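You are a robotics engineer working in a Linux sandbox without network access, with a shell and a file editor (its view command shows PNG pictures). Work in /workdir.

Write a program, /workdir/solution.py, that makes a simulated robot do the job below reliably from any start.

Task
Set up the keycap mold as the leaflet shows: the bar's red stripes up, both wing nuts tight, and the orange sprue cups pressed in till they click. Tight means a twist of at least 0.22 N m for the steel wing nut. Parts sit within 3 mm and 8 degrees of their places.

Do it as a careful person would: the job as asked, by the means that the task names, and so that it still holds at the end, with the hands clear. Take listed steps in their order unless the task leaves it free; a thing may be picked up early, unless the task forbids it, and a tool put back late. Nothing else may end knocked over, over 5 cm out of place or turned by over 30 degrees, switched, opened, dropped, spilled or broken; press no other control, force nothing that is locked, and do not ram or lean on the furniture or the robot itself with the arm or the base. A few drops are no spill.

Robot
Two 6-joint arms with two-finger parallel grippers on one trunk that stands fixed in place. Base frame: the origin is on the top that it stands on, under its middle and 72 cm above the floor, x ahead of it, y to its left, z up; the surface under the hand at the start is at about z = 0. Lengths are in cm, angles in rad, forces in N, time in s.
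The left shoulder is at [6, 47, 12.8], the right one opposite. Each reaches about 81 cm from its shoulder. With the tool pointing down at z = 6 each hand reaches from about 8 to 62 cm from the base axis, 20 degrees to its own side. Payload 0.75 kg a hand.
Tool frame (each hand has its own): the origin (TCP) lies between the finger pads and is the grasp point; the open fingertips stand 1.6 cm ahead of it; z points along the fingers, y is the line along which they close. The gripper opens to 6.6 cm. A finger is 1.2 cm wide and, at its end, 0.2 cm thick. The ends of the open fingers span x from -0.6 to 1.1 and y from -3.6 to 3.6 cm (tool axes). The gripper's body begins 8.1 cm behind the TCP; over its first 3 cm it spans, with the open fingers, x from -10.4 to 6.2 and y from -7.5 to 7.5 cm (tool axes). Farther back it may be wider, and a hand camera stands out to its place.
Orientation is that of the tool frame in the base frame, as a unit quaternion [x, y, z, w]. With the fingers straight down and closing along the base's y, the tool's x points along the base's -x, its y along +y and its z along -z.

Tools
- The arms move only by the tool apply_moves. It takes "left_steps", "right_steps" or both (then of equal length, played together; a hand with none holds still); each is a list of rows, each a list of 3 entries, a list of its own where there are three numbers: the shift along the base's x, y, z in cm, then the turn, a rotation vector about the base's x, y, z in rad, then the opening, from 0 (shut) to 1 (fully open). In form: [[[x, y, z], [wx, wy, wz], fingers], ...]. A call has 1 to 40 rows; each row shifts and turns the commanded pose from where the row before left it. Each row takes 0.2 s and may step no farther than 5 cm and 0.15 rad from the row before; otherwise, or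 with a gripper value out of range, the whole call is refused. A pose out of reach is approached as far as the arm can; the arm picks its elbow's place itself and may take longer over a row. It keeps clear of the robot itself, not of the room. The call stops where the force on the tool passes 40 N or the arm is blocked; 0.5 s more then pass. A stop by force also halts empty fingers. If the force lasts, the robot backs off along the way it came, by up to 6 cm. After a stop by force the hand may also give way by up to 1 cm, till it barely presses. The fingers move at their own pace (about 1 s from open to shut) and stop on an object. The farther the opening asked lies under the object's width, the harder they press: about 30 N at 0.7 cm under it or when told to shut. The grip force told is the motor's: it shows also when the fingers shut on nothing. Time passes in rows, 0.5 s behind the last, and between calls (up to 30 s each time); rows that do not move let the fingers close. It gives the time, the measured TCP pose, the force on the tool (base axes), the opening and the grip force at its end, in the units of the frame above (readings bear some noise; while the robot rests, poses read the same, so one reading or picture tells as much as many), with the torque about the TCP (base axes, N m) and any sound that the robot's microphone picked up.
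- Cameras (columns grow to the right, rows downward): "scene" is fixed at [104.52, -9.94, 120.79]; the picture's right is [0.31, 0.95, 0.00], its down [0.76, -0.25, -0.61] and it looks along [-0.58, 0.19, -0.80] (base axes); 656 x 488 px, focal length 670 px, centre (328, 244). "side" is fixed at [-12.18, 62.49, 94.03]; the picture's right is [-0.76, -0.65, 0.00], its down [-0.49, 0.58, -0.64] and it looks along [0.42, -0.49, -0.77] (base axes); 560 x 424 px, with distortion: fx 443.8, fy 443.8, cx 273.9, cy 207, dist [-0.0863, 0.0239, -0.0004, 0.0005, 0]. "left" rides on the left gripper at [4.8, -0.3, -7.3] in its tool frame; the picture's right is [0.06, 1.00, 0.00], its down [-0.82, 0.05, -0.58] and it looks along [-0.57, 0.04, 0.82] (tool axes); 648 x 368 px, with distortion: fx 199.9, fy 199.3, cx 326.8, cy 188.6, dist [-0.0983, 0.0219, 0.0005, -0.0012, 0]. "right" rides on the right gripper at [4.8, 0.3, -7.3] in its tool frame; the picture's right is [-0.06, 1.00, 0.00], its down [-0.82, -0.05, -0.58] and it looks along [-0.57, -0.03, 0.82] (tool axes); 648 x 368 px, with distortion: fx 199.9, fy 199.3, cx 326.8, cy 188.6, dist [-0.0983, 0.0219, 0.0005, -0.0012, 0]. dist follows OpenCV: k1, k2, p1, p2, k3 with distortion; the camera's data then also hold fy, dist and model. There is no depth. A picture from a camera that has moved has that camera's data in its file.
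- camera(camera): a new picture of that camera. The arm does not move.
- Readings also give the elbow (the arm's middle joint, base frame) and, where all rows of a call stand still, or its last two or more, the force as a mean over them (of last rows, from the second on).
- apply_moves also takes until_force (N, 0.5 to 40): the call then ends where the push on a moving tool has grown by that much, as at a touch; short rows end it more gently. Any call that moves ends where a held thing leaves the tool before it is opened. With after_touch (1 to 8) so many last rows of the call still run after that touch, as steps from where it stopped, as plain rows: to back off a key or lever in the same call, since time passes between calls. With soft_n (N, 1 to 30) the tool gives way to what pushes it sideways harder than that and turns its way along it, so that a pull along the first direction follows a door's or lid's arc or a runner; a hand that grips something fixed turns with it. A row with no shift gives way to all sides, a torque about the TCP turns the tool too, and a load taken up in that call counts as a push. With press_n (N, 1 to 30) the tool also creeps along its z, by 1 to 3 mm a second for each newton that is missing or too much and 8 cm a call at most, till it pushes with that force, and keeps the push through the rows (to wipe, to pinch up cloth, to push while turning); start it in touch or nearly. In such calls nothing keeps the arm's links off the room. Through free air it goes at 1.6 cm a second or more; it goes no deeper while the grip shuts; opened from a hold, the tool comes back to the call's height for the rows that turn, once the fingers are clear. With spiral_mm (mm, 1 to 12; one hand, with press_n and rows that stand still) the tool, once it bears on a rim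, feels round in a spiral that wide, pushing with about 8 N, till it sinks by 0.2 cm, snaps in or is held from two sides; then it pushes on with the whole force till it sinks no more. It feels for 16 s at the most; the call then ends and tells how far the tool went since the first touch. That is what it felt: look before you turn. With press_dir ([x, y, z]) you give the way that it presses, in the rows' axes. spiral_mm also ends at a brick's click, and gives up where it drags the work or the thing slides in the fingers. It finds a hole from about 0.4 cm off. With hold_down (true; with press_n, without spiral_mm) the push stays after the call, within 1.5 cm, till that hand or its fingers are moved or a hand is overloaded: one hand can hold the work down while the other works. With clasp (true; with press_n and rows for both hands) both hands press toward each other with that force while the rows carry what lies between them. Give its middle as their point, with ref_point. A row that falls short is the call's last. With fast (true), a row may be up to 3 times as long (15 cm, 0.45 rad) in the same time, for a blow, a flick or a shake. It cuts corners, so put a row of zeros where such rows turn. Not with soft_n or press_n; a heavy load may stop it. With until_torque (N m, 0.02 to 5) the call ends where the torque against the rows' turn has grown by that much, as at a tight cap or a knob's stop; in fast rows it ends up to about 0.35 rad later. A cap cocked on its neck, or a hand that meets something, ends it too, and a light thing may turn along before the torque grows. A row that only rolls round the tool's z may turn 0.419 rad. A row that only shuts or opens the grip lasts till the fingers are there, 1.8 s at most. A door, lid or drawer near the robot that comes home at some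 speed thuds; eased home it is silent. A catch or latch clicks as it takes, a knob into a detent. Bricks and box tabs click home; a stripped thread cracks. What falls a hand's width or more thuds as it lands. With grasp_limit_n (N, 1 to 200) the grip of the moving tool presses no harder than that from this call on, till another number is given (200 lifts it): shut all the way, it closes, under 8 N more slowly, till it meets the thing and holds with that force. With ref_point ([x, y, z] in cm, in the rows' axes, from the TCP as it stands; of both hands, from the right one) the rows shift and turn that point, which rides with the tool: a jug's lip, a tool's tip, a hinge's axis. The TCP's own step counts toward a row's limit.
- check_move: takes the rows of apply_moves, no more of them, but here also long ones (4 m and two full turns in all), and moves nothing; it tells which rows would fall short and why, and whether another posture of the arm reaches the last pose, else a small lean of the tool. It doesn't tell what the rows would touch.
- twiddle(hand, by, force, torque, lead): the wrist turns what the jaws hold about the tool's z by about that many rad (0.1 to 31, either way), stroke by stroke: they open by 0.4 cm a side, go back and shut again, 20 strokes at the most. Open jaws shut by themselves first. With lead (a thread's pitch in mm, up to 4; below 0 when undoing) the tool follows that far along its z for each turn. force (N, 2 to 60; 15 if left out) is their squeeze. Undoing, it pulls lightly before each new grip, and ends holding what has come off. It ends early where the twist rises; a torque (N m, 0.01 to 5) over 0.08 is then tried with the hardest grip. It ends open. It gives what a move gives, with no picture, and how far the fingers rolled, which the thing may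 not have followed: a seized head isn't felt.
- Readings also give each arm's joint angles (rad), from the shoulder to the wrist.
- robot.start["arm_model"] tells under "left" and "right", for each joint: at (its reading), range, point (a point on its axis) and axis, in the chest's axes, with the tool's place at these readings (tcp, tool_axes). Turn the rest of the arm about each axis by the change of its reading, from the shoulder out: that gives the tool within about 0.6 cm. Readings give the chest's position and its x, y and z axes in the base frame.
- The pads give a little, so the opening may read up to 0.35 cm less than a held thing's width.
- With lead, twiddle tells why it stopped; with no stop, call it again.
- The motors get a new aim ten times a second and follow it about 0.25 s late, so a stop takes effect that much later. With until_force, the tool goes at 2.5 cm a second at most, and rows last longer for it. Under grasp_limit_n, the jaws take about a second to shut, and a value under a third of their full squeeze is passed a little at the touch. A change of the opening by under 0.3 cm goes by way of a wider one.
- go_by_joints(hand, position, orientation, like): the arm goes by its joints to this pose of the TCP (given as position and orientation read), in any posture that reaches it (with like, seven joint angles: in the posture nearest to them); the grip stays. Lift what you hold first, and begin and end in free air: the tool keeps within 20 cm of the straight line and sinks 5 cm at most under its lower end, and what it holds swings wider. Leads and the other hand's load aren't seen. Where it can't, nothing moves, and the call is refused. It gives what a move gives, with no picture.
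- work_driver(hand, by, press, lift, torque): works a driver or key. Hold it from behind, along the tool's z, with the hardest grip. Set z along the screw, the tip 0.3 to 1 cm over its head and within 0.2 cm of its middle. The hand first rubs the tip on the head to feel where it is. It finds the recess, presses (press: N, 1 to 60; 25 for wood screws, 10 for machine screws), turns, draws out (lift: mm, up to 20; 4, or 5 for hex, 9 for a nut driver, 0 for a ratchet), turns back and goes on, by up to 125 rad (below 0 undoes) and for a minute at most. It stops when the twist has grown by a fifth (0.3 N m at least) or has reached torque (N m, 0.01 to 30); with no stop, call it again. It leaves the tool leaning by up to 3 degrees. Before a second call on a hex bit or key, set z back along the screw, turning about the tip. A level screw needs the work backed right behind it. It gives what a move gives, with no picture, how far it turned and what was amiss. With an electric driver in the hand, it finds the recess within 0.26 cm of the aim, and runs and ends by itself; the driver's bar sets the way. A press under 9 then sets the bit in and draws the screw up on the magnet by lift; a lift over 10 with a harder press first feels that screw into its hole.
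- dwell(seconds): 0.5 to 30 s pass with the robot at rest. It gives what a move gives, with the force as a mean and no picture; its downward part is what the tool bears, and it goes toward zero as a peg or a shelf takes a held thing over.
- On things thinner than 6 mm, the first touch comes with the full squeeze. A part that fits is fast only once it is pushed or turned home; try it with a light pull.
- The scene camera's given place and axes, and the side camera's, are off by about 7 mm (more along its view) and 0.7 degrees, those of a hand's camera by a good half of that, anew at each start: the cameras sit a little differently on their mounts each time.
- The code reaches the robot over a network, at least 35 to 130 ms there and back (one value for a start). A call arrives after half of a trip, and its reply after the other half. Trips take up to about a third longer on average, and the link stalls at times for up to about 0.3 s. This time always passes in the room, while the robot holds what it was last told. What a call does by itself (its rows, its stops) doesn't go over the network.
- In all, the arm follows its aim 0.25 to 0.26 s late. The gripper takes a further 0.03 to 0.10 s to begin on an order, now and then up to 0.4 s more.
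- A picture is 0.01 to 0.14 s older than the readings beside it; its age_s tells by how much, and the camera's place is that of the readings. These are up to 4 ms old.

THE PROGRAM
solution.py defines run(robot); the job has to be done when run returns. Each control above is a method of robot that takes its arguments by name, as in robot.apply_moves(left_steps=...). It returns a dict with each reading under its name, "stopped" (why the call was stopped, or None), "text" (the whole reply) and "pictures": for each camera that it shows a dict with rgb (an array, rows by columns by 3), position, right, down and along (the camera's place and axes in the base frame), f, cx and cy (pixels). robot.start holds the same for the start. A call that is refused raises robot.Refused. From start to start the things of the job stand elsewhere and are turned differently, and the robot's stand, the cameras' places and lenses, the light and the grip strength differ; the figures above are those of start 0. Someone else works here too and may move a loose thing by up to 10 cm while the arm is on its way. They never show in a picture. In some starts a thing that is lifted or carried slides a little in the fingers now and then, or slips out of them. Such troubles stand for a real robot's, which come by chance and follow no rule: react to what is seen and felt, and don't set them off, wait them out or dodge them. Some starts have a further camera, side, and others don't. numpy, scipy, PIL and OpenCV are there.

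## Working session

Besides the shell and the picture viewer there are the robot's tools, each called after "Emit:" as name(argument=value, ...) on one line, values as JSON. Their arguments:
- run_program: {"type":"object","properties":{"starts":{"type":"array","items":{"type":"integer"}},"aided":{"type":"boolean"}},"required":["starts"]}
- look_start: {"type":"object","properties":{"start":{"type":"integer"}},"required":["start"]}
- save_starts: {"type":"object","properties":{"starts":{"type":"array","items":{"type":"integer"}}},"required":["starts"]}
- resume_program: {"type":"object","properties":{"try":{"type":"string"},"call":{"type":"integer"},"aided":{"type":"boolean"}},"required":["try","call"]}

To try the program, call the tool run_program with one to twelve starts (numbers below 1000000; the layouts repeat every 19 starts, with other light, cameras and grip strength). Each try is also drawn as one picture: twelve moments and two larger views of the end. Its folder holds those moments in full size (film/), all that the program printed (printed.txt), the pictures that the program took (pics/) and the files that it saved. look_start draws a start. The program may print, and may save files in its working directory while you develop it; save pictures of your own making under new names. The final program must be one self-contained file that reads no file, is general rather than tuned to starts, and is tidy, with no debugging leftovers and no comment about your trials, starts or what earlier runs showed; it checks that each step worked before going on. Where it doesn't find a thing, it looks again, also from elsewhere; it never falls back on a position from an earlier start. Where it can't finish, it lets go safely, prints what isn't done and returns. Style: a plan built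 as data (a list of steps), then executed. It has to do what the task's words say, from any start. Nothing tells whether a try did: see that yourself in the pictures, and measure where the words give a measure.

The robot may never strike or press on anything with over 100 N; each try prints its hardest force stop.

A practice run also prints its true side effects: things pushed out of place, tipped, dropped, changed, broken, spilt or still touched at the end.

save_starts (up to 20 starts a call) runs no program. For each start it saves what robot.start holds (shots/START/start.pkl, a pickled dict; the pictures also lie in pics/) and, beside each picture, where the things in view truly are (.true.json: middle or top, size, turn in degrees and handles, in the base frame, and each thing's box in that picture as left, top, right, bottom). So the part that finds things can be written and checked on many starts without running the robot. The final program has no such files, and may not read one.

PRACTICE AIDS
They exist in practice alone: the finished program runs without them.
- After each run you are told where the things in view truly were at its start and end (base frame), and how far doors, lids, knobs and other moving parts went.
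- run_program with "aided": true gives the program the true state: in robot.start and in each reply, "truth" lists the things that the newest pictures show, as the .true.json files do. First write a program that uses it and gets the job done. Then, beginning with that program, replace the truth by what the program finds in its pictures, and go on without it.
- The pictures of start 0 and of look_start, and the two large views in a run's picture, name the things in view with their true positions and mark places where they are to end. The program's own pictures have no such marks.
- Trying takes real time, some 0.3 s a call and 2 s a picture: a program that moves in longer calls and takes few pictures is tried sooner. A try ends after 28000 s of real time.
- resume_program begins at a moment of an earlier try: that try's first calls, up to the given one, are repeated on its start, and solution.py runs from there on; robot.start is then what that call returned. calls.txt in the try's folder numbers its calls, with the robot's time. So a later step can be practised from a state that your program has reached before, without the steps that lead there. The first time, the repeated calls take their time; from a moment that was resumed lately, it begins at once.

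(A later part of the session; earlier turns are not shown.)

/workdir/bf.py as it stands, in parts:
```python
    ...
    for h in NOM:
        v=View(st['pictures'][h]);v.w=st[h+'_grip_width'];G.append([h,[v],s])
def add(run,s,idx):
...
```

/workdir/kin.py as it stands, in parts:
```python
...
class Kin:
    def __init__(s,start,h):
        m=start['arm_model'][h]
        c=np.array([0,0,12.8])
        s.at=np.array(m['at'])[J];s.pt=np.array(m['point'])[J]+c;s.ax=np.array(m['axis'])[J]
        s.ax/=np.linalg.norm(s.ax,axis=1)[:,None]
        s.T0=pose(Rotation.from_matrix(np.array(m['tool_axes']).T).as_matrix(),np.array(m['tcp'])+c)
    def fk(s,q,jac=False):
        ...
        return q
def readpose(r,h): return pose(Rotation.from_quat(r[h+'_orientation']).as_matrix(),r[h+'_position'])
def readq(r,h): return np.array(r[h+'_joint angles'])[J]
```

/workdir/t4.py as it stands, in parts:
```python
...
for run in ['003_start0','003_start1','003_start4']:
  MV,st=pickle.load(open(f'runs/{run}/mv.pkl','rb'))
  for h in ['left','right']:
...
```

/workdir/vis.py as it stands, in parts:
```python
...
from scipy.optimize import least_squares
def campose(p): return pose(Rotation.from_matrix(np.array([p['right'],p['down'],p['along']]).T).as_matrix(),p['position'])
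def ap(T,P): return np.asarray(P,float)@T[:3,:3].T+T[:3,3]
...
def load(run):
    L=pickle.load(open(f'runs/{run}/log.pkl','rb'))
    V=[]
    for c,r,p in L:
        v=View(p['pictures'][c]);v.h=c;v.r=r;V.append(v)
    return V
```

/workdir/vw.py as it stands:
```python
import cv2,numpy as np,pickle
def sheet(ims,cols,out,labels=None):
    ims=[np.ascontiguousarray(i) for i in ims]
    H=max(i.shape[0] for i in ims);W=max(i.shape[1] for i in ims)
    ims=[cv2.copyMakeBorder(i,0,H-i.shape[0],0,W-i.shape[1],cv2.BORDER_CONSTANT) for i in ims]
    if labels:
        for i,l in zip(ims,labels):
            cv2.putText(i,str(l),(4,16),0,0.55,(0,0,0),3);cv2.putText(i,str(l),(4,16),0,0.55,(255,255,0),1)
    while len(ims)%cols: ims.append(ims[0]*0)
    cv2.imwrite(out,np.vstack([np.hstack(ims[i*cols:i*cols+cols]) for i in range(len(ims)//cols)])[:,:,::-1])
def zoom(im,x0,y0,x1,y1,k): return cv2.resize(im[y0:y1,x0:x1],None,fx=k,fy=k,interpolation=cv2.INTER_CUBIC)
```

View /workdir/v/b.png

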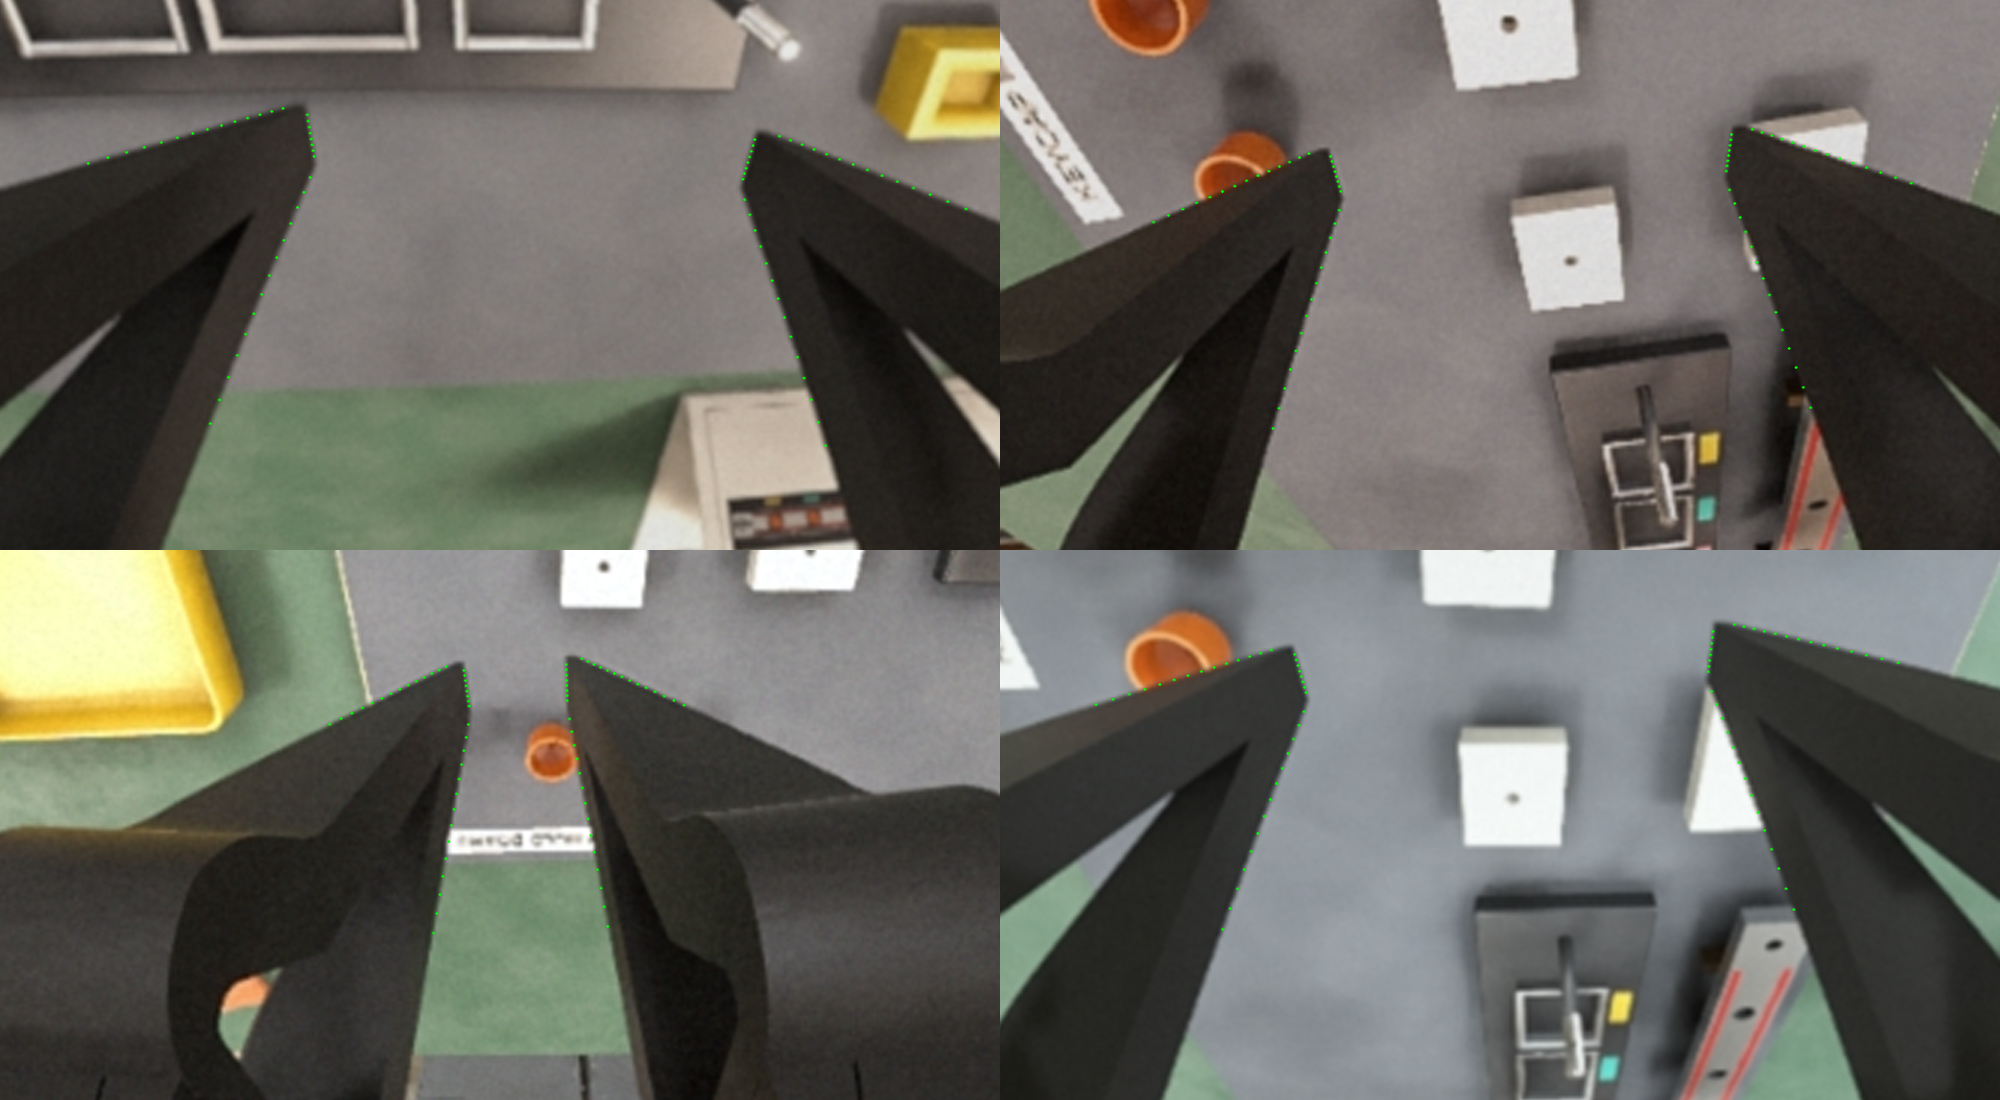

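```bash
cd /workdir; mkdir -p src; cat > src/a_geometry.py <<'E'
"""Sets up the keycap mold: blocks, cores, clamp bar, wing nuts and sprue cups.

The hand cameras fit edge models of the kit's parts. One Kalman filter holds the parts' poses,
the arms' joint errors and the cameras' mounts. Lengths are in cm, angles in rad.
"""
import itertools

import cv2
import numpy as np
from numpy.linalg import inv, norm
from scipy.spatial.transform import Rotation


class Trouble(Exception):
    """A step did not work out."""


# ---------------------------------------------------------------- geometry

def frame(shift=(0, 0, 0), turn=(0, 0, 0)):
    """A 4x4 pose from a shift and a rotation vector or matrix."""
    pose = np.eye(4)
    turn = np.array(turn, float)
    pose[:3, :3] = cv2.Rodrigues(turn)[0] if turn.ndim == 1 else Rotation.from_matrix(turn).as_matrix()
    pose[:3, 3] = shift
    return pose


def turn_of(pose):
    return Rotation.from_matrix(pose[:3, :3]).as_rotvec()


def tilt_of(pose):
    return np.arccos(np.clip(pose[2, 2], -1, 1))


def yaw_of(pose):
    return np.arctan2(pose[1, 0], pose[0, 0])


def wrap(angle, period=2 * np.pi):
    return (angle + period / 2) % period - period / 2


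def raised(pose, by):
    return frame((0, 0, by)) @ pose


def transform(pose, points):
    return np.asarray(points, float) @ pose[:3, :3].T + pose[:3, 3]


def exp_twists(twists):
    """Rotation matrices and shifts of many twists (shift part first)."""
    v, w = twists[:, :3], twists[:, 3:]
    a = np.maximum(norm(w, axis=1, keepdims=True), 1e-4)
    wv = np.cross(w, v)
    shifts = v + (1 - np.cos(a)) / a ** 2 * wv + (a - np.sin(a)) / a ** 3 * np.cross(w, wv)
    return Rotation.from_rotvec(w).as_matrix(), shifts


def exp_twist(twist):
    turns, shifts = exp_twists(np.asarray(twist, float)[None])
    return np.block([[turns[0], shifts.T], [0, 0, 0, 1]])


def log_twist(pose):
    p, w = pose[:3, 3], turn_of(pose)
    return np.r_[p - np.cross(w, p) / 2 + np.cross(w, np.cross(w, p)) / 12, w]


def adjoint(pose):
    turn = pose[:3, :3]
    return np.block([[turn, np.cross(pose[:3, 3], turn.T).T], [np.zeros((3, 3)), turn]])


E
cat > src/b_kit.py <<'E'
# ---------------------------------------------------------------- the kit
# A part's frame lies under its middle, z up; the fingers close along its y.
# An edge is a row of point and tangent; seen by the eye, its colour lies to the tangent's left.

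BOARD_TOP = 0.9
PLATE, RIM, STUD_TOP, STUD_SPAN = 1.2, 0.5, 6.8, 11.2
STATIONS = {"pink": (6.0, 3.2), "teal": (0.0, 5.1), "yellow": (-6.0, 4.15)}  # place along the base, length
CHANNELS = {"light": (1 / 3, 1 / 3, 1 / 3), "red": (1, -1, 0), "pink": (1, -1, 0), "teal": (-1, 1, 0),
            "yellow": (0.5, 0.5, -1), "orange": (1, 0, -1)}


def segment(a, b, count, trim=0.2):
    a, b = np.array(a, float), np.array(b, float)
    length = norm(b - a)
    trim = min(trim, length / 3)
    along = np.linspace(trim, length - trim, count)[:, None]
    return np.c_[a + along * (b - a) / length, np.tile((b - a) / length, (count, 1))]


def rectangle(middle, half_x, half_y, counts, trim=0.2):
    corners = np.array([(-1, -1, 0), (1, -1, 0), (1, 1, 0), (-1, 1, 0)]) * (half_x, half_y, 0) + middle
    return np.vstack([segment(corners[i], corners[(i + 1) % 4], counts[i % 2], trim) for i in range(4)])


def arc(middle, radius, count, start=0.0, span=2 * np.pi):
    a = start + (np.arange(count) + 0.5) * span / count
    return np.c_[radius * np.c_[np.cos(a), np.sin(a), 0 * a] + middle, -np.sin(a), np.cos(a), 0 * a]


def reverse(edges):
    return edges * (1, 1, 1, -1, -1, -1)


def box_silhouette(middle, half, eye):
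    """The edges between the faces of a box that the eye sees and those that it doesn't."""
    half = np.array(half)
    faces = [(n, n @ (eye - middle) > abs(n) @ half) for n in np.vstack([np.eye(3), -np.eye(3)])]
    edges = []
    for (a, sees_a), (b, sees_b) in itertools.product(faces, faces):
        if sees_a and not sees_b and a @ b == 0:
            centre, reach = middle + (a + b) * half, np.cross(a, b) * half
            edges.append(segment(centre - reach, centre + reach, 2 + int(5 * norm(reach)), 0.3))
    return np.vstack(edges or [np.zeros((0, 6))])


def cylinder_silhouette(radius, low, high, eye):
    """The outline of an upright cylinder around the z axis."""
    toward = np.arctan2(eye[1], eye[0])
    seen = np.arccos(min(1.0, radius / max(norm(eye[:2]), 1e-6)))
    near, far = (toward - seen, 2 * seen), (toward + seen, 2 * (np.pi - seen))
    edges = [arc((0, 0, high), radius, 24, *far) if eye[2] > high else reverse(arc((0, 0, high), radius, 14, *near)),
             reverse(arc((0, 0, low), radius, 24, *far)) if eye[2] < low
             else arc((0, 0, low), radius, 1 + int(10 * seen), *near)]
    if seen > 1:
        for side, ends in ((1, (low, high)), (-1, (high, low))):
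            x, y = radius * np.cos(toward + side * seen), radius * np.sin(toward + side * seen)
            edges.append(segment((x, y, ends[0]), (x, y, ends[1]), 4))
    return np.vstack(edges)


class Base:
    solids = ([((0, 0, PLATE / 2), (13, 3.6, PLATE / 2))]
              + [((x, 0, STUD_TOP / 2), (0.35, 0.35, STUD_TOP / 2)) for x in (-STUD_SPAN, STUD_SPAN)]
              + [((x, 0, PLATE + RIM / 2), (length / 2 + 0.38, 1.98, RIM / 2)) for x, length in STATIONS.values()])

    def outline(self, eye):
        for colour, (x, length) in STATIONS.items():
            yield colour, rectangle((x, 2.8, PLATE), 1.2, 0.4, (8, 4))
            yield "light", rectangle((x, 0, PLATE + RIM), length / 2 + 0.375, 1.975, (10, 8), 0.45)
            yield "light", reverse(rectangle((x, 0, PLATE + RIM), length / 2 + 0.07, 1.67, (10, 8)))


class Block:
    height, width, grip_depth, period = 2.2, 3.2, 1.15, np.pi

    def __init__(self, colour):
        self.colour, self.length = colour, STATIONS[colour][1]
        self.solids = [((0, 0, 1.1), (self.length / 2, 1.6, 1.1))]
        if self.length == self.width:
            self.period = np.pi / 2

    def outline(self, eye):
        yield self.colour, box_silhouette(*self.solids[0], eye)


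class Core:
    height, width, grip_depth, period, colour, plug = 1.6, 3.2, 0.8, np.pi, "white", 0.6

    def __init__(self, station):
        self.length = STATIONS[station][1]
        half = (self.height - self.plug) / 2
        self.solids = [((0, 0, self.plug + half), (self.length / 2, 1.6, half))]
        if self.length == self.width:
            self.period = np.pi / 2

    def outline(self, eye):
        yield "light", rectangle((0, 0, self.height), self.length / 2, 1.6, (12, 12))
        yield "light", reverse(arc((0, 0, self.height), 0.22, 12))


class Bar:
    height, width, length, grip_depth, period, colour = 0.8, 3.0, 25.2, 0.68, np.pi, "red"
    solids = [((0, 0, 0.4), (12.6, 1.5, 0.4))]

    def outline(self, eye):
        yield "light", rectangle((0, 0, 0.8), 12.6, 1.5, (30, 6))
        for side in (-1, 1):
            yield "red", rectangle((0, side * 1.125, 0.8), 9.5, 0.175, (24, 2))
            yield "light", reverse(arc((side * STUD_SPAN, 0, 0.8), 0.35, 12))
        for x, _ in STATIONS.values():
            yield "light", reverse(arc((x, 0, 0.8), 0.525, 20))


class Nut:
    height, width, length, grip_depth, period, colour, hub = 1.9, 3.6, 1.6, 1.4, np.pi, "steel", 1.0
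    solids = [((0, 0, 0.5), (0.75, 0.75, 0.5))] + [((0, y, 1.2), (0.15, 0.5, 0.7)) for y in (-1.3, 1.3)]

    def outline(self, eye):
        yield "light", reverse(arc((0, 0, self.hub), 0.31, 16))
        for side in (-1, 1):
            yield "any", arc((0, 0, self.hub), 0.8, 9, side * np.pi / 2 + 0.6, np.pi - 1.2)
            yield "any", rectangle((0, side * 1.5, self.height), 0.15, 0.28, (2, 3), 0.1)
            for x in (-0.15, 0.15):
                yield "any", segment((x, side * 0.6, self.hub), (x, side * 1.22, self.height), 4)


class Cup:
    height, width, length, grip_depth, period, colour, stem = 2.2, 2.3, 2.3, 1.0, np.pi / 12, "orange", 0.7
    solids = [((0, 0, 1.45), (1.1, 1.1, 0.75)), ((0, 0, 0.35), (0.5, 0.5, 0.35))]

    def outline(self, eye):
        yield "orange", cylinder_silhouette(1.15, self.stem, self.height, eye)
        yield "light", reverse(arc((0, 0, self.height), 0.98, 20))


class Fingers:
    """The two fingers in the tool's frame."""
    TIP, MIDDLE = 1.6, 0.26
    solids = []
    gap = 6.6

    def corners(self, outer, inner):
        """The silhouette of the finger at +y, so far up its outer and its inner ridge."""
        y = self.gap / 2 + 0.01
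        ridge, front, back = np.array([(0.76, y + 0.15, self.TIP), (0.76, y, self.TIP), (-0.23, y, self.TIP)])
        return np.array([ridge + outer * np.array((0.204, 0.43, -1)), ridge, front, back,
                         back + inner * np.array((-0.347, 0.093, -1))])

    def outline(self, eye):
        c = self.corners(3, 4)
        edges = reverse(np.vstack([segment(c[0], c[1], 14), segment(c[2], c[3], 8), segment(c[3], c[4], 14)]))
        yield "light", edges
        yield "light", edges * (1, -1, 1, -1, 1, -1)


E
cat > src/c_vision.py <<'E'
# ---------------------------------------------------------------- pictures

class Picture:
    DIRECTIONS = 12

    def __init__(self, data):
        self.given_pose = frame(data["position"], np.array([data["right"], data["down"], data["along"]]).T)
        self.focal = np.array([data["f"], data.get("fy", data["f"])])
        self.centre = np.array([data["cx"], data["cy"]]) - 0.5
        self.dist = np.array(data.get("dist", np.zeros(5)), float)
        rgb = np.asarray(data["rgb"], np.float32)
        self.size = np.array(rgb.shape[1::-1])
        some = cv2.blur(rgb, (5, 5))[::4, ::4].reshape(-1, 3)
        greys = some[(np.ptp(some, axis=1) < 0.2 * some.max(1)) & (some.min(1) > 60) & (some.max(1) < 220)]
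        grey = np.median(greys, axis=0) if len(greys) > 100 else np.full(3, 120, np.float32)
        self.rgb = rgb * (120 / grey)
        self._channels, self._distances = {}, {}

    def project(self, points):
        z = np.maximum(points[..., 2], 0.3)
        x, y = points[..., 0] / z, points[..., 1] / z
        r = x * x + y * y
        k1, k2, p1, p2, k3 = self.dist
        gain = 1 + r * (k1 + r * (k2 + r * k3))
        bent = np.stack([x * gain + 2 * p1 * x * y + p2 * (r + 2 * x * x),
                         y * gain + 2 * p2 * x * y + p1 * (r + 2 * y * y)], -1)
        return bent * self.focal + self.centre

    def inside(self, pixels, margin=4):
        return ((pixels >= margin) & (pixels <= self.size - 1 - margin)).all(-1)

    def pixels_and_normals(self, pose, edges):
        pixels = self.project(transform(pose, edges[:, :3]))
        along = self.project(transform(pose, edges[:, :3] + 0.01 * edges[:, 3:])) - pixels
        along /= norm(along, axis=1, keepdims=True) + 1e-12
        return pixels, along[:, ::-1] * (1, -1)

    def channel(self, name):
        name = "light" if name == "any" else name
        if name not in self._channels:
            self._channels[name] = cv2.GaussianBlur(self.rgb @ np.float32(CHANNELS[name]), (0, 0), 0.6)
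        return self._channels[name]

    def distances(self, name):
        """For each direction, how far every pixel is from an edge that rises in that direction."""
        if name not in self._distances:
            smooth = cv2.GaussianBlur(self.channel(name), (0, 0), 0.7)
            gx, gy = cv2.Sobel(smooth, cv2.CV_32F, 1, 0), cv2.Sobel(smooth, cv2.CV_32F, 0, 1)
            edge = cv2.Canny(gx.astype(np.int16), gy.astype(np.int16), 25, 42, L2gradient=True) > 0
            rise, maps = np.arctan2(gy[edge], gx[edge]), []
            for k in range(self.DIRECTIONS):
                match = np.cos(rise - 2 * np.pi * k / self.DIRECTIONS)
                free = np.ones(edge.shape, np.uint8)
                free[edge] = (abs(match) if name == "any" else match) < 0.88
                maps.append(cv2.distanceTransform(free, cv2.DIST_L2, 3))
            self._distances[name] = np.array(maps)
        return self._distances[name]

    def nearest_edges(self, names, pixels, normals, reach):
        """How far along each normal the best edge lies, and whether there is one."""
        steps = np.arange(-reach - 1, reach + 1.01, 0.5)
        profile = np.zeros((len(pixels), len(steps)))
        for name, aside in itertools.product(sorted(set(names)), (-1, 0, 1)):
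            k = names == name
            at = (pixels[k] + aside * normals[k, ::-1] * (1, -1))[:, None] + steps[:, None] * normals[k, None]
            profile[k] += cv2.remap(self.channel(name), at.astype(np.float32), None, cv2.INTER_CUBIC,
                                    borderMode=cv2.BORDER_REPLICATE) / 3
        rise = profile[:, 2:] - profile[:, :-2]
        rise[names == "any"] = abs(rise[names == "any"])
        before, here, after, steps = rise[:, :-2], rise[:, 1:-1], rise[:, 2:], steps[2:-2]
        score = np.where((here >= before) & (here >= after) & (here > 4.5), here, 0)
        best = np.arange(len(pixels)), (score * np.exp(-0.5 * (steps / reach) ** 2)).argmax(1)
        bend = np.minimum(before[best] - 2 * here[best] + after[best], -1e-6)
        return steps[best[1]] + np.clip(0.25 * (before[best] - after[best]) / bend, -0.5, 0.5), score[best] > 0


class Fit:
    """The pose of an edge model in a picture, from a guess and that guess's covariance."""

    def __init__(self, picture, guess, covariance, edges_at):
        self.picture, self.guess, self.covariance, self.edges_at = picture, guess, covariance, edges_at
        self.pose, self.information = guess, np.zeros((6, 6))
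        self.support = self.surprise = 0.0
        names, edges = edges_at(guess)
        self.count = len(edges)
        if self.count >= 16:
            self._search(names, edges)
            self._refine(*edges_at(self.pose))

    def good(self, support=0.6):
        return self.count >= 16 and self.support >= support and self.surprise < 7

    def _flow(self, edges):
        """How the edges' pixels move with a twist of the model."""
        points = edges[:, :3]
        moves = [np.tile(e, (len(points), 1)) for e in np.eye(3)] + [np.cross(e, points) for e in np.eye(3)]
        pixels = self.picture.project(transform(self.pose, points + 1e-5 * np.array([0 * points] + moves)))
        return (pixels[1:] - pixels[0]) * 1e5

    def _search(self, names, edges):
        """Chamfer matching over poses drawn from the guess's spread, narrowed round by round."""
        picture, random = self.picture, np.random.default_rng(0)
        some = random.permutation(len(edges))[:150]
        names, edges = names[some], edges[some]
        root = np.linalg.cholesky(self.covariance)
        flow = root.T @ self._flow(edges).reshape(6, -1)
        spread, axes = np.linalg.eigh(flow @ flow.T / len(edges) + 1e-9 * np.eye(6))
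        spread = np.sqrt(spread)
        if spread[-1] < 1:
            return
        normals = picture.pixels_and_normals(self.pose, edges)[1]
        way = np.round(np.arctan2(normals[:, 1], normals[:, 0]) / (2 * np.pi) * picture.DIRECTIONS).astype(int)
        rounds = [r for r in ((14, 7), (10, 5), (7, 3), (5, 2), (4, 1.2), (3, 0.7), (3, 0)) if r[1] < 1.5 * spread[-1]]
        draws = 1.2 * random.normal(size=(3000 if spread[-1] > 5 else 800, 6))
        draws[0] = 0
        for cap, step in rounds:
            turns, shifts = exp_twists(draws @ root.T)
            points = transform(self.guess, edges[:, :3] @ turns.transpose(0, 2, 1) + shifts[:, None])
            at = np.clip(picture.project(points) + 0.5, 0, picture.size - 1).astype(int)
            cost = 0.003 * (draws ** 2).sum(1)
            for name in sorted(set(names)):
                k = names == name
                gaps = picture.distances(name)[way[k], at[:, k, 1], at[:, k, 0]]
                cost += np.minimum(gaps, cap).sum(1) / cap / len(edges)
            best = draws[np.argsort(cost)[:30]]
            jitter = random.normal(size=(600, 6)) * np.minimum(0.5, 0.6 * step / spread)
            draws = np.vstack([best, np.repeat(best, 20, axis=0) + jitter @ axes.T])
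        self.pose = self.guess @ exp_twist(root @ draws[0])

    def _refine(self, names, edges):
        """Robust Gauss-Newton steps; each colour may also bloom by a fraction of a pixel."""
        self.count = len(edges)
        if self.count < 16:
            return
        blooms = (names[:, None] == np.unique(names)).astype(float)
        bloom = np.zeros(blooms.shape[1])
        prior = np.eye(6 + len(bloom)) / 0.25 ** 2
        prior[:6, :6] = inv(self.covariance)
        for reach in (4, 3, 2, 2, 2):
            pixels, normals = self.picture.pixels_and_normals(self.pose, edges)
            offsets, found = self.picture.nearest_edges(names, pixels, normals, reach)
            offsets -= blooms @ (bloom + 0.2)
            slope = np.c_[(self._flow(edges) * normals).sum(2).T, blooms]
            state, step = np.r_[log_twist(inv(self.guess) @ self.pose), bloom], np.zeros(len(prior))
            for _ in range(3):
                weight = found / (1 + ((offsets - slope @ step) / (0.25 * reach)) ** 2) / 0.6 ** 2
                total = (slope.T * weight) @ slope + prior
                step = np.linalg.solve(total, slope.T @ (weight * offsets) - prior @ state)
            self.pose, bloom = self.pose @ exp_twist(step[:6]), bloom + step[6:]
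        self.information = inv(inv(total)[:6, :6]) - prior[:6, :6]
        self.support = np.mean(found & (abs(offsets - slope @ step) < 0.9))
        self.surprise = np.sqrt(state[:6] @ prior[:6, :6] @ state[:6])


E
cat > src/d_world.py <<'E'
# ---------------------------------------------------------------- what the robot believes

class Body:
    """A rigid thing. Its pose is kept relative to its parent; six filter states are its error."""

    def __init__(self, world, name, shape=None):
        self.world, self.name, self.shape = world, name, shape
        self.states = world.add_states()
        self.parent = self.local = None

    @property
    def known(self):
        return self.local is not None

    @property
    def pose(self):
        return self.parent.pose @ self.local if self.parent else self.local

    def put(self, parent, local, spread):
        self.parent, self.local = parent, local
        self.world.fade(self.states, 0, spread)

    def loosen(self, spread):
        self.world.fade(self.states, 1, spread)

    def jacobian(self):
        """The body's twist in the room for a change of the filter's states."""
        result = self.parent.jacobian() if self.parent else np.zeros((6, len(self.world.covariance)))
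        result[:, self.states] += adjoint(self.pose)
        return result

    def correct(self, change):
        if self.known:
            self.local = self.local @ exp_twist(change[self.states])


class Chain:
    """An arm's kinematics. Its true joints are the read ones plus a fixed and a wandering error."""
    JOINTS = [0, 1, 3, 4, 5, 6]
    FIXED_ERROR = np.array([0.015, 0.018, 0.018, 0.04, 0.035, 0.06])
    WANDER = np.array([0.002, 0.003, 0.003, 0.004, 0.004, 0.004])

    def __init__(self, world, name, start):
        model = start["arm_model"][name]
        chest = frame(start["chest position"], np.array(start["chest axes"]).T)
        self.world, self.name, self.shape = world, name, Fingers()
        self.zero, self.limits = np.array(model["at"])[self.JOINTS], np.array(model["range"])[self.JOINTS]
        self.points = transform(chest, model["point"])[self.JOINTS]
        axes = np.array(model["axis"])[self.JOINTS] @ chest[:3, :3].T
        self.axes = axes / norm(axes, axis=1, keepdims=True)
        self.tool = chest @ frame(model["tcp"], np.array(model["tool_axes"]).T)
        self.read, self.fixed, self.wander = self.zero.copy(), np.zeros(6), np.zeros(6)
        self.fixed_states, self.wander_states = world.add_states(), world.add_states()
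        world.fade(self.fixed_states, 0, self.FIXED_ERROR)
        world.fade(self.wander_states, 0, self.WANDER)

    @property
    def error(self):
        return self.fixed + self.wander

    @property
    def joints(self):
        return self.read + self.error

    @property
    def pose(self):
        return self.forward(self.joints)[0]

    def forward(self, joints):
        """The tool's pose, and each joint's twist."""
        pose, points, axes = np.eye(4), [], []
        for point, axis, angle in zip(self.points, self.axes, joints - self.zero):
            points.append(transform(pose, point))
            axes.append(pose[:3, :3] @ axis)
            hinge = frame(turn=axis * angle)
            hinge[:3, 3] = point - hinge[:3, :3] @ point
            pose = pose @ hinge
        return pose @ self.tool, np.c_[np.cross(points, axes), axes].T

    def inverse(self, goal, joints, free=slice(None), tilt_weight=20.0):
        """The joints near the given ones that bring the tool closest to a pose."""
        joints, weight = np.array(joints, float), np.array([1, 1, 1, tilt_weight, tilt_weight, 20])
        for _ in range(40):
            pose, twists = self.forward(joints)
            tip = transform(pose, (0, 0, Fingers.TIP))
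            miss = np.r_[transform(goal, (0, 0, Fingers.TIP)) - tip, turn_of(goal @ inv(pose))]
            slope = (adjoint(frame(-tip)) @ twists)[:, free] * weight[:, None]
            step = np.linalg.solve(slope.T @ slope + 0.1 * np.eye(slope.shape[1]), slope.T @ (miss * weight))
            joints[free] += step / max(1, abs(step).max() / 0.4)
            if abs(step).max() < 1e-5:
                break
        return joints

    def take_reading(self, pose):
        read = self.inverse(pose, self.read)
        travel = norm(read - self.read)
        keep = np.exp(-0.4 * travel - min(0.04, 4 * travel))
        self.read, self.wander = read, keep * self.wander
        self.world.fade(self.wander_states, keep, self.WANDER * np.sqrt(1 - keep ** 2))

    def jacobian(self):
        result = np.zeros((6, len(self.world.covariance)))
        result[:, self.fixed_states] = result[:, self.wander_states] = self.forward(self.joints)[1]
        return result

    def correct(self, change):
        self.fixed, self.wander = self.fixed + change[self.fixed_states], self.wander + change[self.wander_states]


def crossed(eye, points, middle, half):
    """Which of the lines from the eye to the points pass through a box."""
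    ways = points - eye + 1e-9
    a, b = (np.subtract(middle, half) - eye) / ways, (np.add(middle, half) - eye) / ways
    return np.minimum(a, b).max(1).clip(0, None) < np.maximum(a, b).min(1).clip(None, 1)


class World:
    """The Kalman filter over all bodies and arms."""
    MODEL_ERROR = np.array([0.012, 0.012, 0.025, 0.003, 0.002, 0.001])

    def __init__(self):
        self.covariance = np.zeros((0, 0))
        self.members, self.things = [], []

    def add_states(self):
        self.covariance = np.pad(self.covariance, (0, 6))
        return slice(len(self.covariance) - 6, len(self.covariance))

    def add_thing(self, name, shape):
        thing = Body(self, name, shape)
        self.members.append(thing)
        self.things.append(thing)
        return thing

    def fade(self, states, keep, spread):
        self.covariance[states] *= keep
        self.covariance[:, states] *= keep
        self.covariance[states, states] += np.diag(np.square(spread))

    def hidden(self, eye, points, but=None):
        """Which points the known things hide from the eye."""
        result = np.zeros(len(points), bool)
        for thing in self.things:
            if thing.known and thing is not but:
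                back = inv(thing.pose)
                own_eye, own_points = transform(back, eye), transform(back, points)
                for middle, half in thing.shape.solids:
                    result |= crossed(own_eye, own_points, middle, np.add(half, 0.12))
        return result

    def _slope(self, body, camera):
        return adjoint(inv(body.pose)) @ (body.jacobian() - camera.jacobian())

    def fit(self, view, body):
        """Fits a body's edges in a view, without believing the result yet."""
        slope = self._slope(body, view.camera)
        covariance = slope @ self.covariance @ slope.T + np.diag(self.MODEL_ERROR ** 2)
        return Fit(view, inv(view.camera.pose) @ body.pose, covariance, lambda pose: view.edges(body, pose))

    def believe(self, view, body, fit):
        slope, weight = self._slope(body, view.camera), inv(fit.covariance)
        gain = self.covariance @ slope.T @ weight
        wanted = slope @ gain @ log_twist(inv(fit.guess) @ fit.pose)
        change = gain @ log_twist(inv(fit.guess) @ fit.pose)
        for _ in range(3):
            for member in self.members:
                member.correct(change)
            change = gain @ (wanted - log_twist(inv(view.camera.pose @ fit.guess) @ body.pose))
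        self.covariance -= gain @ (fit.covariance - inv(weight + fit.information)) @ gain.T
        self.covariance = (self.covariance + self.covariance.T) / 2

    def observe(self, view, body, support=0.6):
        """True if the body is seen about where it should be, False if not, None if out of sight."""
        fit = self.fit(view, body)
        if fit.good(support):
            self.believe(view, body, fit)
        return fit.good(support) if fit.count >= 16 else None


class View(Picture):
    """A picture together with the camera that took it."""

    def __init__(self, data, camera):
        super().__init__(data)
        self.camera = camera

    def finger_mask(self):
        mask = np.zeros(self.size[::-1], np.uint8)
        if self.camera.parent:
            for side, border in ((1, self.size[0]), (-1, 0)):
                corners = self.camera.parent.shape.corners(3.2, 7) * (1, side, 1)
                line = self.project(transform(inv(self.camera.local), corners))
                rest = [(line[-1, 0], self.size[1]), (border, self.size[1]), (border, line[0, 1])]
                cv2.fillPoly(mask, [np.vstack([line, rest]).round().astype(np.int32)], 1)
        return cv2.dilate(mask, np.ones((5, 5), np.uint8)) > 0

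    def shows(self, points):
        """Which points, given in the camera's frame, lie in the picture and beside the fingers."""
        pixels = self.project(points)
        at = np.clip(pixels + 0.5, 0, self.size - 1).astype(int)
        return self.inside(pixels) & (points[..., 2] > 2) & ~self.finger_mask()[at[..., 1], at[..., 0]]

    def edges(self, body, pose):
        """The colours and edges that a body shows when it has this pose in the camera's frame."""
        eye = inv(pose)[:3, 3]
        outline = list(body.shape.outline(eye))
        names = np.array([name for name, edges in outline for _ in edges])
        edges = np.vstack([edges for _, edges in outline])
        if body is self.camera.parent:
            return names, edges
        points, place = edges[:, :3], self.camera.pose @ pose
        seen = self.shows(transform(pose, points))
        seen &= ~body.world.hidden(transform(place, eye), transform(place, points), but=body)
        for middle, half in body.shape.solids:
            within = (abs(points - middle) < np.add(half, 0.15)).all(1)
            seen &= within | ~crossed(eye, points, middle, half)
        return names[seen], edges[seen]


E
cat > t5.py <<'E'
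import pickle,time,sys
exec(''.join(open(f'src/{n}.py').read() for n in ['a_geometry','b_kit','c_vision','d_world']))
from vw import sheet
np.set_printoptions(precision=2,suppress=True,linewidth=200)
def overlay(v,bodies,k=3):
    im=cv2.resize(np.clip(v.rgb,0,255).astype('uint8'),None,fx=k,fy=k,interpolation=cv2.INTER_CUBIC)
    for b in bodies:
        T=inv(v.camera.pose)@b.pose
        for p in v.project(transform(T,v.edges(b,T)[1][:,:3])): cv2.circle(im,tuple((((p+.5)*k-.5)*16).round().astype(int)),14,(0,255,0),-1,cv2.LINE_AA,4)
    return im
run=sys.argv[1]
MV,st=pickle.load(open(f'runs/{run}/mv.pkl','rb'));L=pickle.load(open(f'runs/{run}/log.pkl','rb'))
st=pickle.load(open(f'shots/{run.split("start")[1]}/start.pkl','rb'))
w=World();arms={};cams={};given={}
rp=lambda r,h:frame(r[h+'_position'],Rotation.from_quat(r[h+'_orientation']).as_matrix())
for h in ['left','right']:
    arms[h]=Chain(w,h,st);cams[h]=Body(w,h);w.members+=[arms[h],cams[h]]
    given[h]=inv(rp(st,h))@Picture(st['pictures'][h]).given_pose
    cams[h].put(arms[h],given[h],[.3,.3,.45,.005,.005,.005])
for n,s,x,y,a in [('base',Base(),27.2,1.5,90),('bar',Bar(),18.7,1.5,90),('pink',Block('pink'),22.2,20.5,-86),('teal',Block('teal'),26.2,29,-89),('yel',Block('yellow'),30.2,22.5,-87),('cs',Core('pink'),29.7,-25.5,-93),('cl',Core('teal'),21.7,-18.5,-89),('cm',Core('yellow'),29.2,-17.5,-91),('n0',Nut(),38.2,24.5,0),('n1',Nut(),38.2,31.5,0),('c0',Cup(),38.2,-22.5,0),('c1',Cup(),38.2,-27.8,0),('c2',Cup(),38.2,-33.1,0)]:
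    w.add_thing(n,s).put(None,frame((x,y,.9+(n=='bar')),(0,0,np.radians(a))),[.3,.3,.02,.003,.003,.05] if n!='base' else [.001]*6)
ims={}
for i,(h,r,p) in enumerate([('left',st,st),('right',st,st)]+L,-2):
    t=time.time();v=View(p['pictures'][h],cams[h]);arms[h].take_reading(v.given_pose@inv(given[h]));arms[h].shape.gap=r[h+'_grip_width']
    o=[]
    for b in ([arms[h]] if i<0 else [])+w.things:
        f=w.fit(v,b)
        if f.good(): w.believe(v,b,f)
        if f.count>=16:o.append('%s %d%s/%.1f'%(b.name,f.support*100,'' if f.good() else '!!',f.surprise))
    if not 10<i<21:print(i,h[0],'%.1fs'%(time.time()-t),' '.join(o))
    if i in (1,3,6,22,28,31,33,8): ims[i]=overlay(v,w.things,4)
for b in w.things: print(b.name,b.pose[:3,3],np.degrees(yaw_of(b.pose)).round(1),end='; ')
sheet([ims[3][:560,500:1140],ims[6][100:660,1300:1940],ims[22][100:660,1500:2140],ims[28][:560,1000:1640],ims[31][200:760,1100:1740],ims[33][400:960,1050:1690]],3,'v/b.png')
E
OMP_NUM_THREADS=1 python3 t5.py 003_start1
```

```text
-2 l 0.5s left 100/1.1 base 97/0.8 teal 100/0.6 yel 89/0.2 cs 100/0.2 cm 100/0.4 n0 98/0.3 n1 87/0.2 c0 100/0.5 c1 98/0.6 c2 93/0.8
-1 r 0.4s right 100/2.0 base 96/2.3 bar 100/0.2 pink 100/0.8 yel 100/0.8 cs 100/1.5 cl 100/0.3 cm 100/0.8 n0 80/0.8 n1 81/1.1 c0 100/1.5 c1 100/1.0 c2 100/1.5
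0 l 0.2s base 98/1.6 bar 100/2.1 cs 100/0.9 cl 100/1.1 cm 100/0.5 c0 91/0.4 c1 80/0.4 c2 96/0.5
1 r 0.1s c0 83/1.7 c1 86/2.8 c2 70/2.1
2 l 0.2s base 93/1.7 bar 100/0.6 cs 100/0.6 cl 100/0.2 cm 100/0.5 c0 94/1.0 c1 83/0.3 c2 96/0.7
3 r 0.1s c0 82/1.4 c1 67/1.7 c2 77/2.3
4 l 0.2s base 89/1.2 bar 100/0.3 cs 75/0.5 cl 100/0.4 cm 100/0.5 c0 89/0.7 c1 83/0.3 c2 100/0.2
5 l 0.2s base 88/0.7 bar 100/0.6 cs 100/0.4 cl 100/0.4 cm 100/0.4 c0 88/1.0 c1 85/0.3 c2 89/0.3
6 r 0.1s cs 98/1.4 cm 100/0.9 c0 80/1.1 c1 91/1.6 c2 89/2.4
7 l 0.2s base 94/0.8 bar 100/0.7 cs 100/0.8 cl 100/0.5 cm 100/0.4 c0 86/0.4 c1 80/0.3
8 r 0.3s base 98/3.7 bar 98/2.7 pink 64/0.7 teal 98/0.4 yel 60/0.8 cs 98/2.1 cl 100/0.5 cm 100/1.0 n0 48!!/1.2 n1 66/1.1 c1 91/4.5 c2 75/3.2
9 l 0.2s base 96/1.1 bar 100/0.9 cs 100/0.7 cl 100/0.4 cm 100/0.5 c0 88/0.3 c1 86/0.5 c2 96/0.5
10 l 0.1s base 96/0.5 bar 100/0.5 cs 100/0.2 cl 96/0.2 cm 100/0.3 c0 89/0.3 c1 83/0.2 c2 96/0.3
21 l 0.2s base 97/0.6 bar 100/0.1 pink 85/1.6 teal 100/1.1 yel 100/0.8 cm 100/1.0
22 l 0.2s base 96/0.5 bar 100/0.8 pink 75/1.1 teal 100/0.7 yel 100/0.8
23 l 0.2s base 86/1.4 pink 100/4.0 teal 96/2.0 yel 100/1.5 n0 72/1.0 n1 75/1.2 c0 85/1.1 c1 90/0.4
24 l 0.2s base 100/0.7 bar 100/1.1 pink 98/0.4 teal 100/0.7 yel 100/0.3 cs 100/1.0 cl 91/1.7 cm 100/0.3
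25 l 0.2s base 99/1.6 bar 100/1.3 cs 100/0.2 cl 100/0.7 cm 97/0.1 c0 100/0.6 c1 100/0.4 c2 95/0.9
26 l 0.2s base 84/0.7 bar 100/1.0 cs 80/0.5 cl 100/1.2 cm 100/0.5 c1 96/0.5 c2 100/0.6
27 r 0.2s base 100/3.1 bar 97/1.9 pink 100/1.4 teal 100/1.2 yel 100/1.3 cl 100/0.7 cm 100/0.8 n0 77/1.1 n1 70/1.3
28 l 0.1s n0 73/1.6 n1 75/3.4
29 r 0.2s base 90/3.0 bar 100/1.5 pink 100/0.9 teal 98/1.2 yel 100/1.4 n0 77/1.6 n1 61/1.8
30 r 0.2s base 90/2.2 bar 100/1.1 pink 100/0.7 teal 100/1.1 yel 100/1.2 n0 87/0.9 n1 74/1.6
31 l 0.2s base 66/1.9 pink 96/1.8 teal 100/3.1 yel 100/1.1 cs 90/3.6 cl 95/1.8 cm 83/0.9 n0 76/1.6 n1 77/1.5 c0 38!!/1.7 c1 77/1.8 c2 75/1.0
32 r 0.2s base 93/2.2 bar 100/0.6 pink 100/0.4 teal 100/0.5 yel 100/0.4 n0 80/0.2 n1 54!!/1.1
33 l 0.2s base 90/0.8 bar 98/1.3 teal 85/0.8 yel 100/1.4 cl 100/0.4 n0 89/1.0 n1 90/1.7
34 r 0.2s base 96/1.5 bar 100/1.3 pink 100/0.9 teal 100/0.4 yel 100/0.5 n0 86/0.5 n1 77/0.5
35 r 0.2s base 99/1.9 bar 100/1.7 pink 100/0.9 teal 100/1.5 yel 100/0.6 cs 100/0.7 cl 100/0.7 cm 95/0.2
36 r 0.2s base 89/2.0 bar 100/1.3 cs 100/0.5 cl 100/1.1 cm 96/0.6
37 r 0.2s base 100/2.3 bar 100/2.3 pink 100/0.9 teal 100/0.3 yel 100/0.6 cl 100/0.9 cm 100/1.2 n0 71/0.3 n1 57!!/1.1
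base [27.2  1.5  0.9] 89.9; bar [18.7   1.51  1.88] 90.0; pink [22.2  20.54  0.88] -86.6; teal [26.19 29.05  0.89] -88.9; yel [30.19 22.52  0.91] -87.3; cs [ 29.66 -25.45   0.87] -93.2; cl [ 21.69 -18.45   0.87] -89.0; cm [ 29.18 -17.48   0.87] -91.3; n0 [38.21 24.51  0.89] 0.4; n1 [38.21 31.56  0.88] -0.5; c0 [ 38.2  -22.51   0.92] -0.8; c1 [ 38.21 -27.81   0.93] 1.3; c2 [ 38.22 -33.2    0.91] -0.1; 
```

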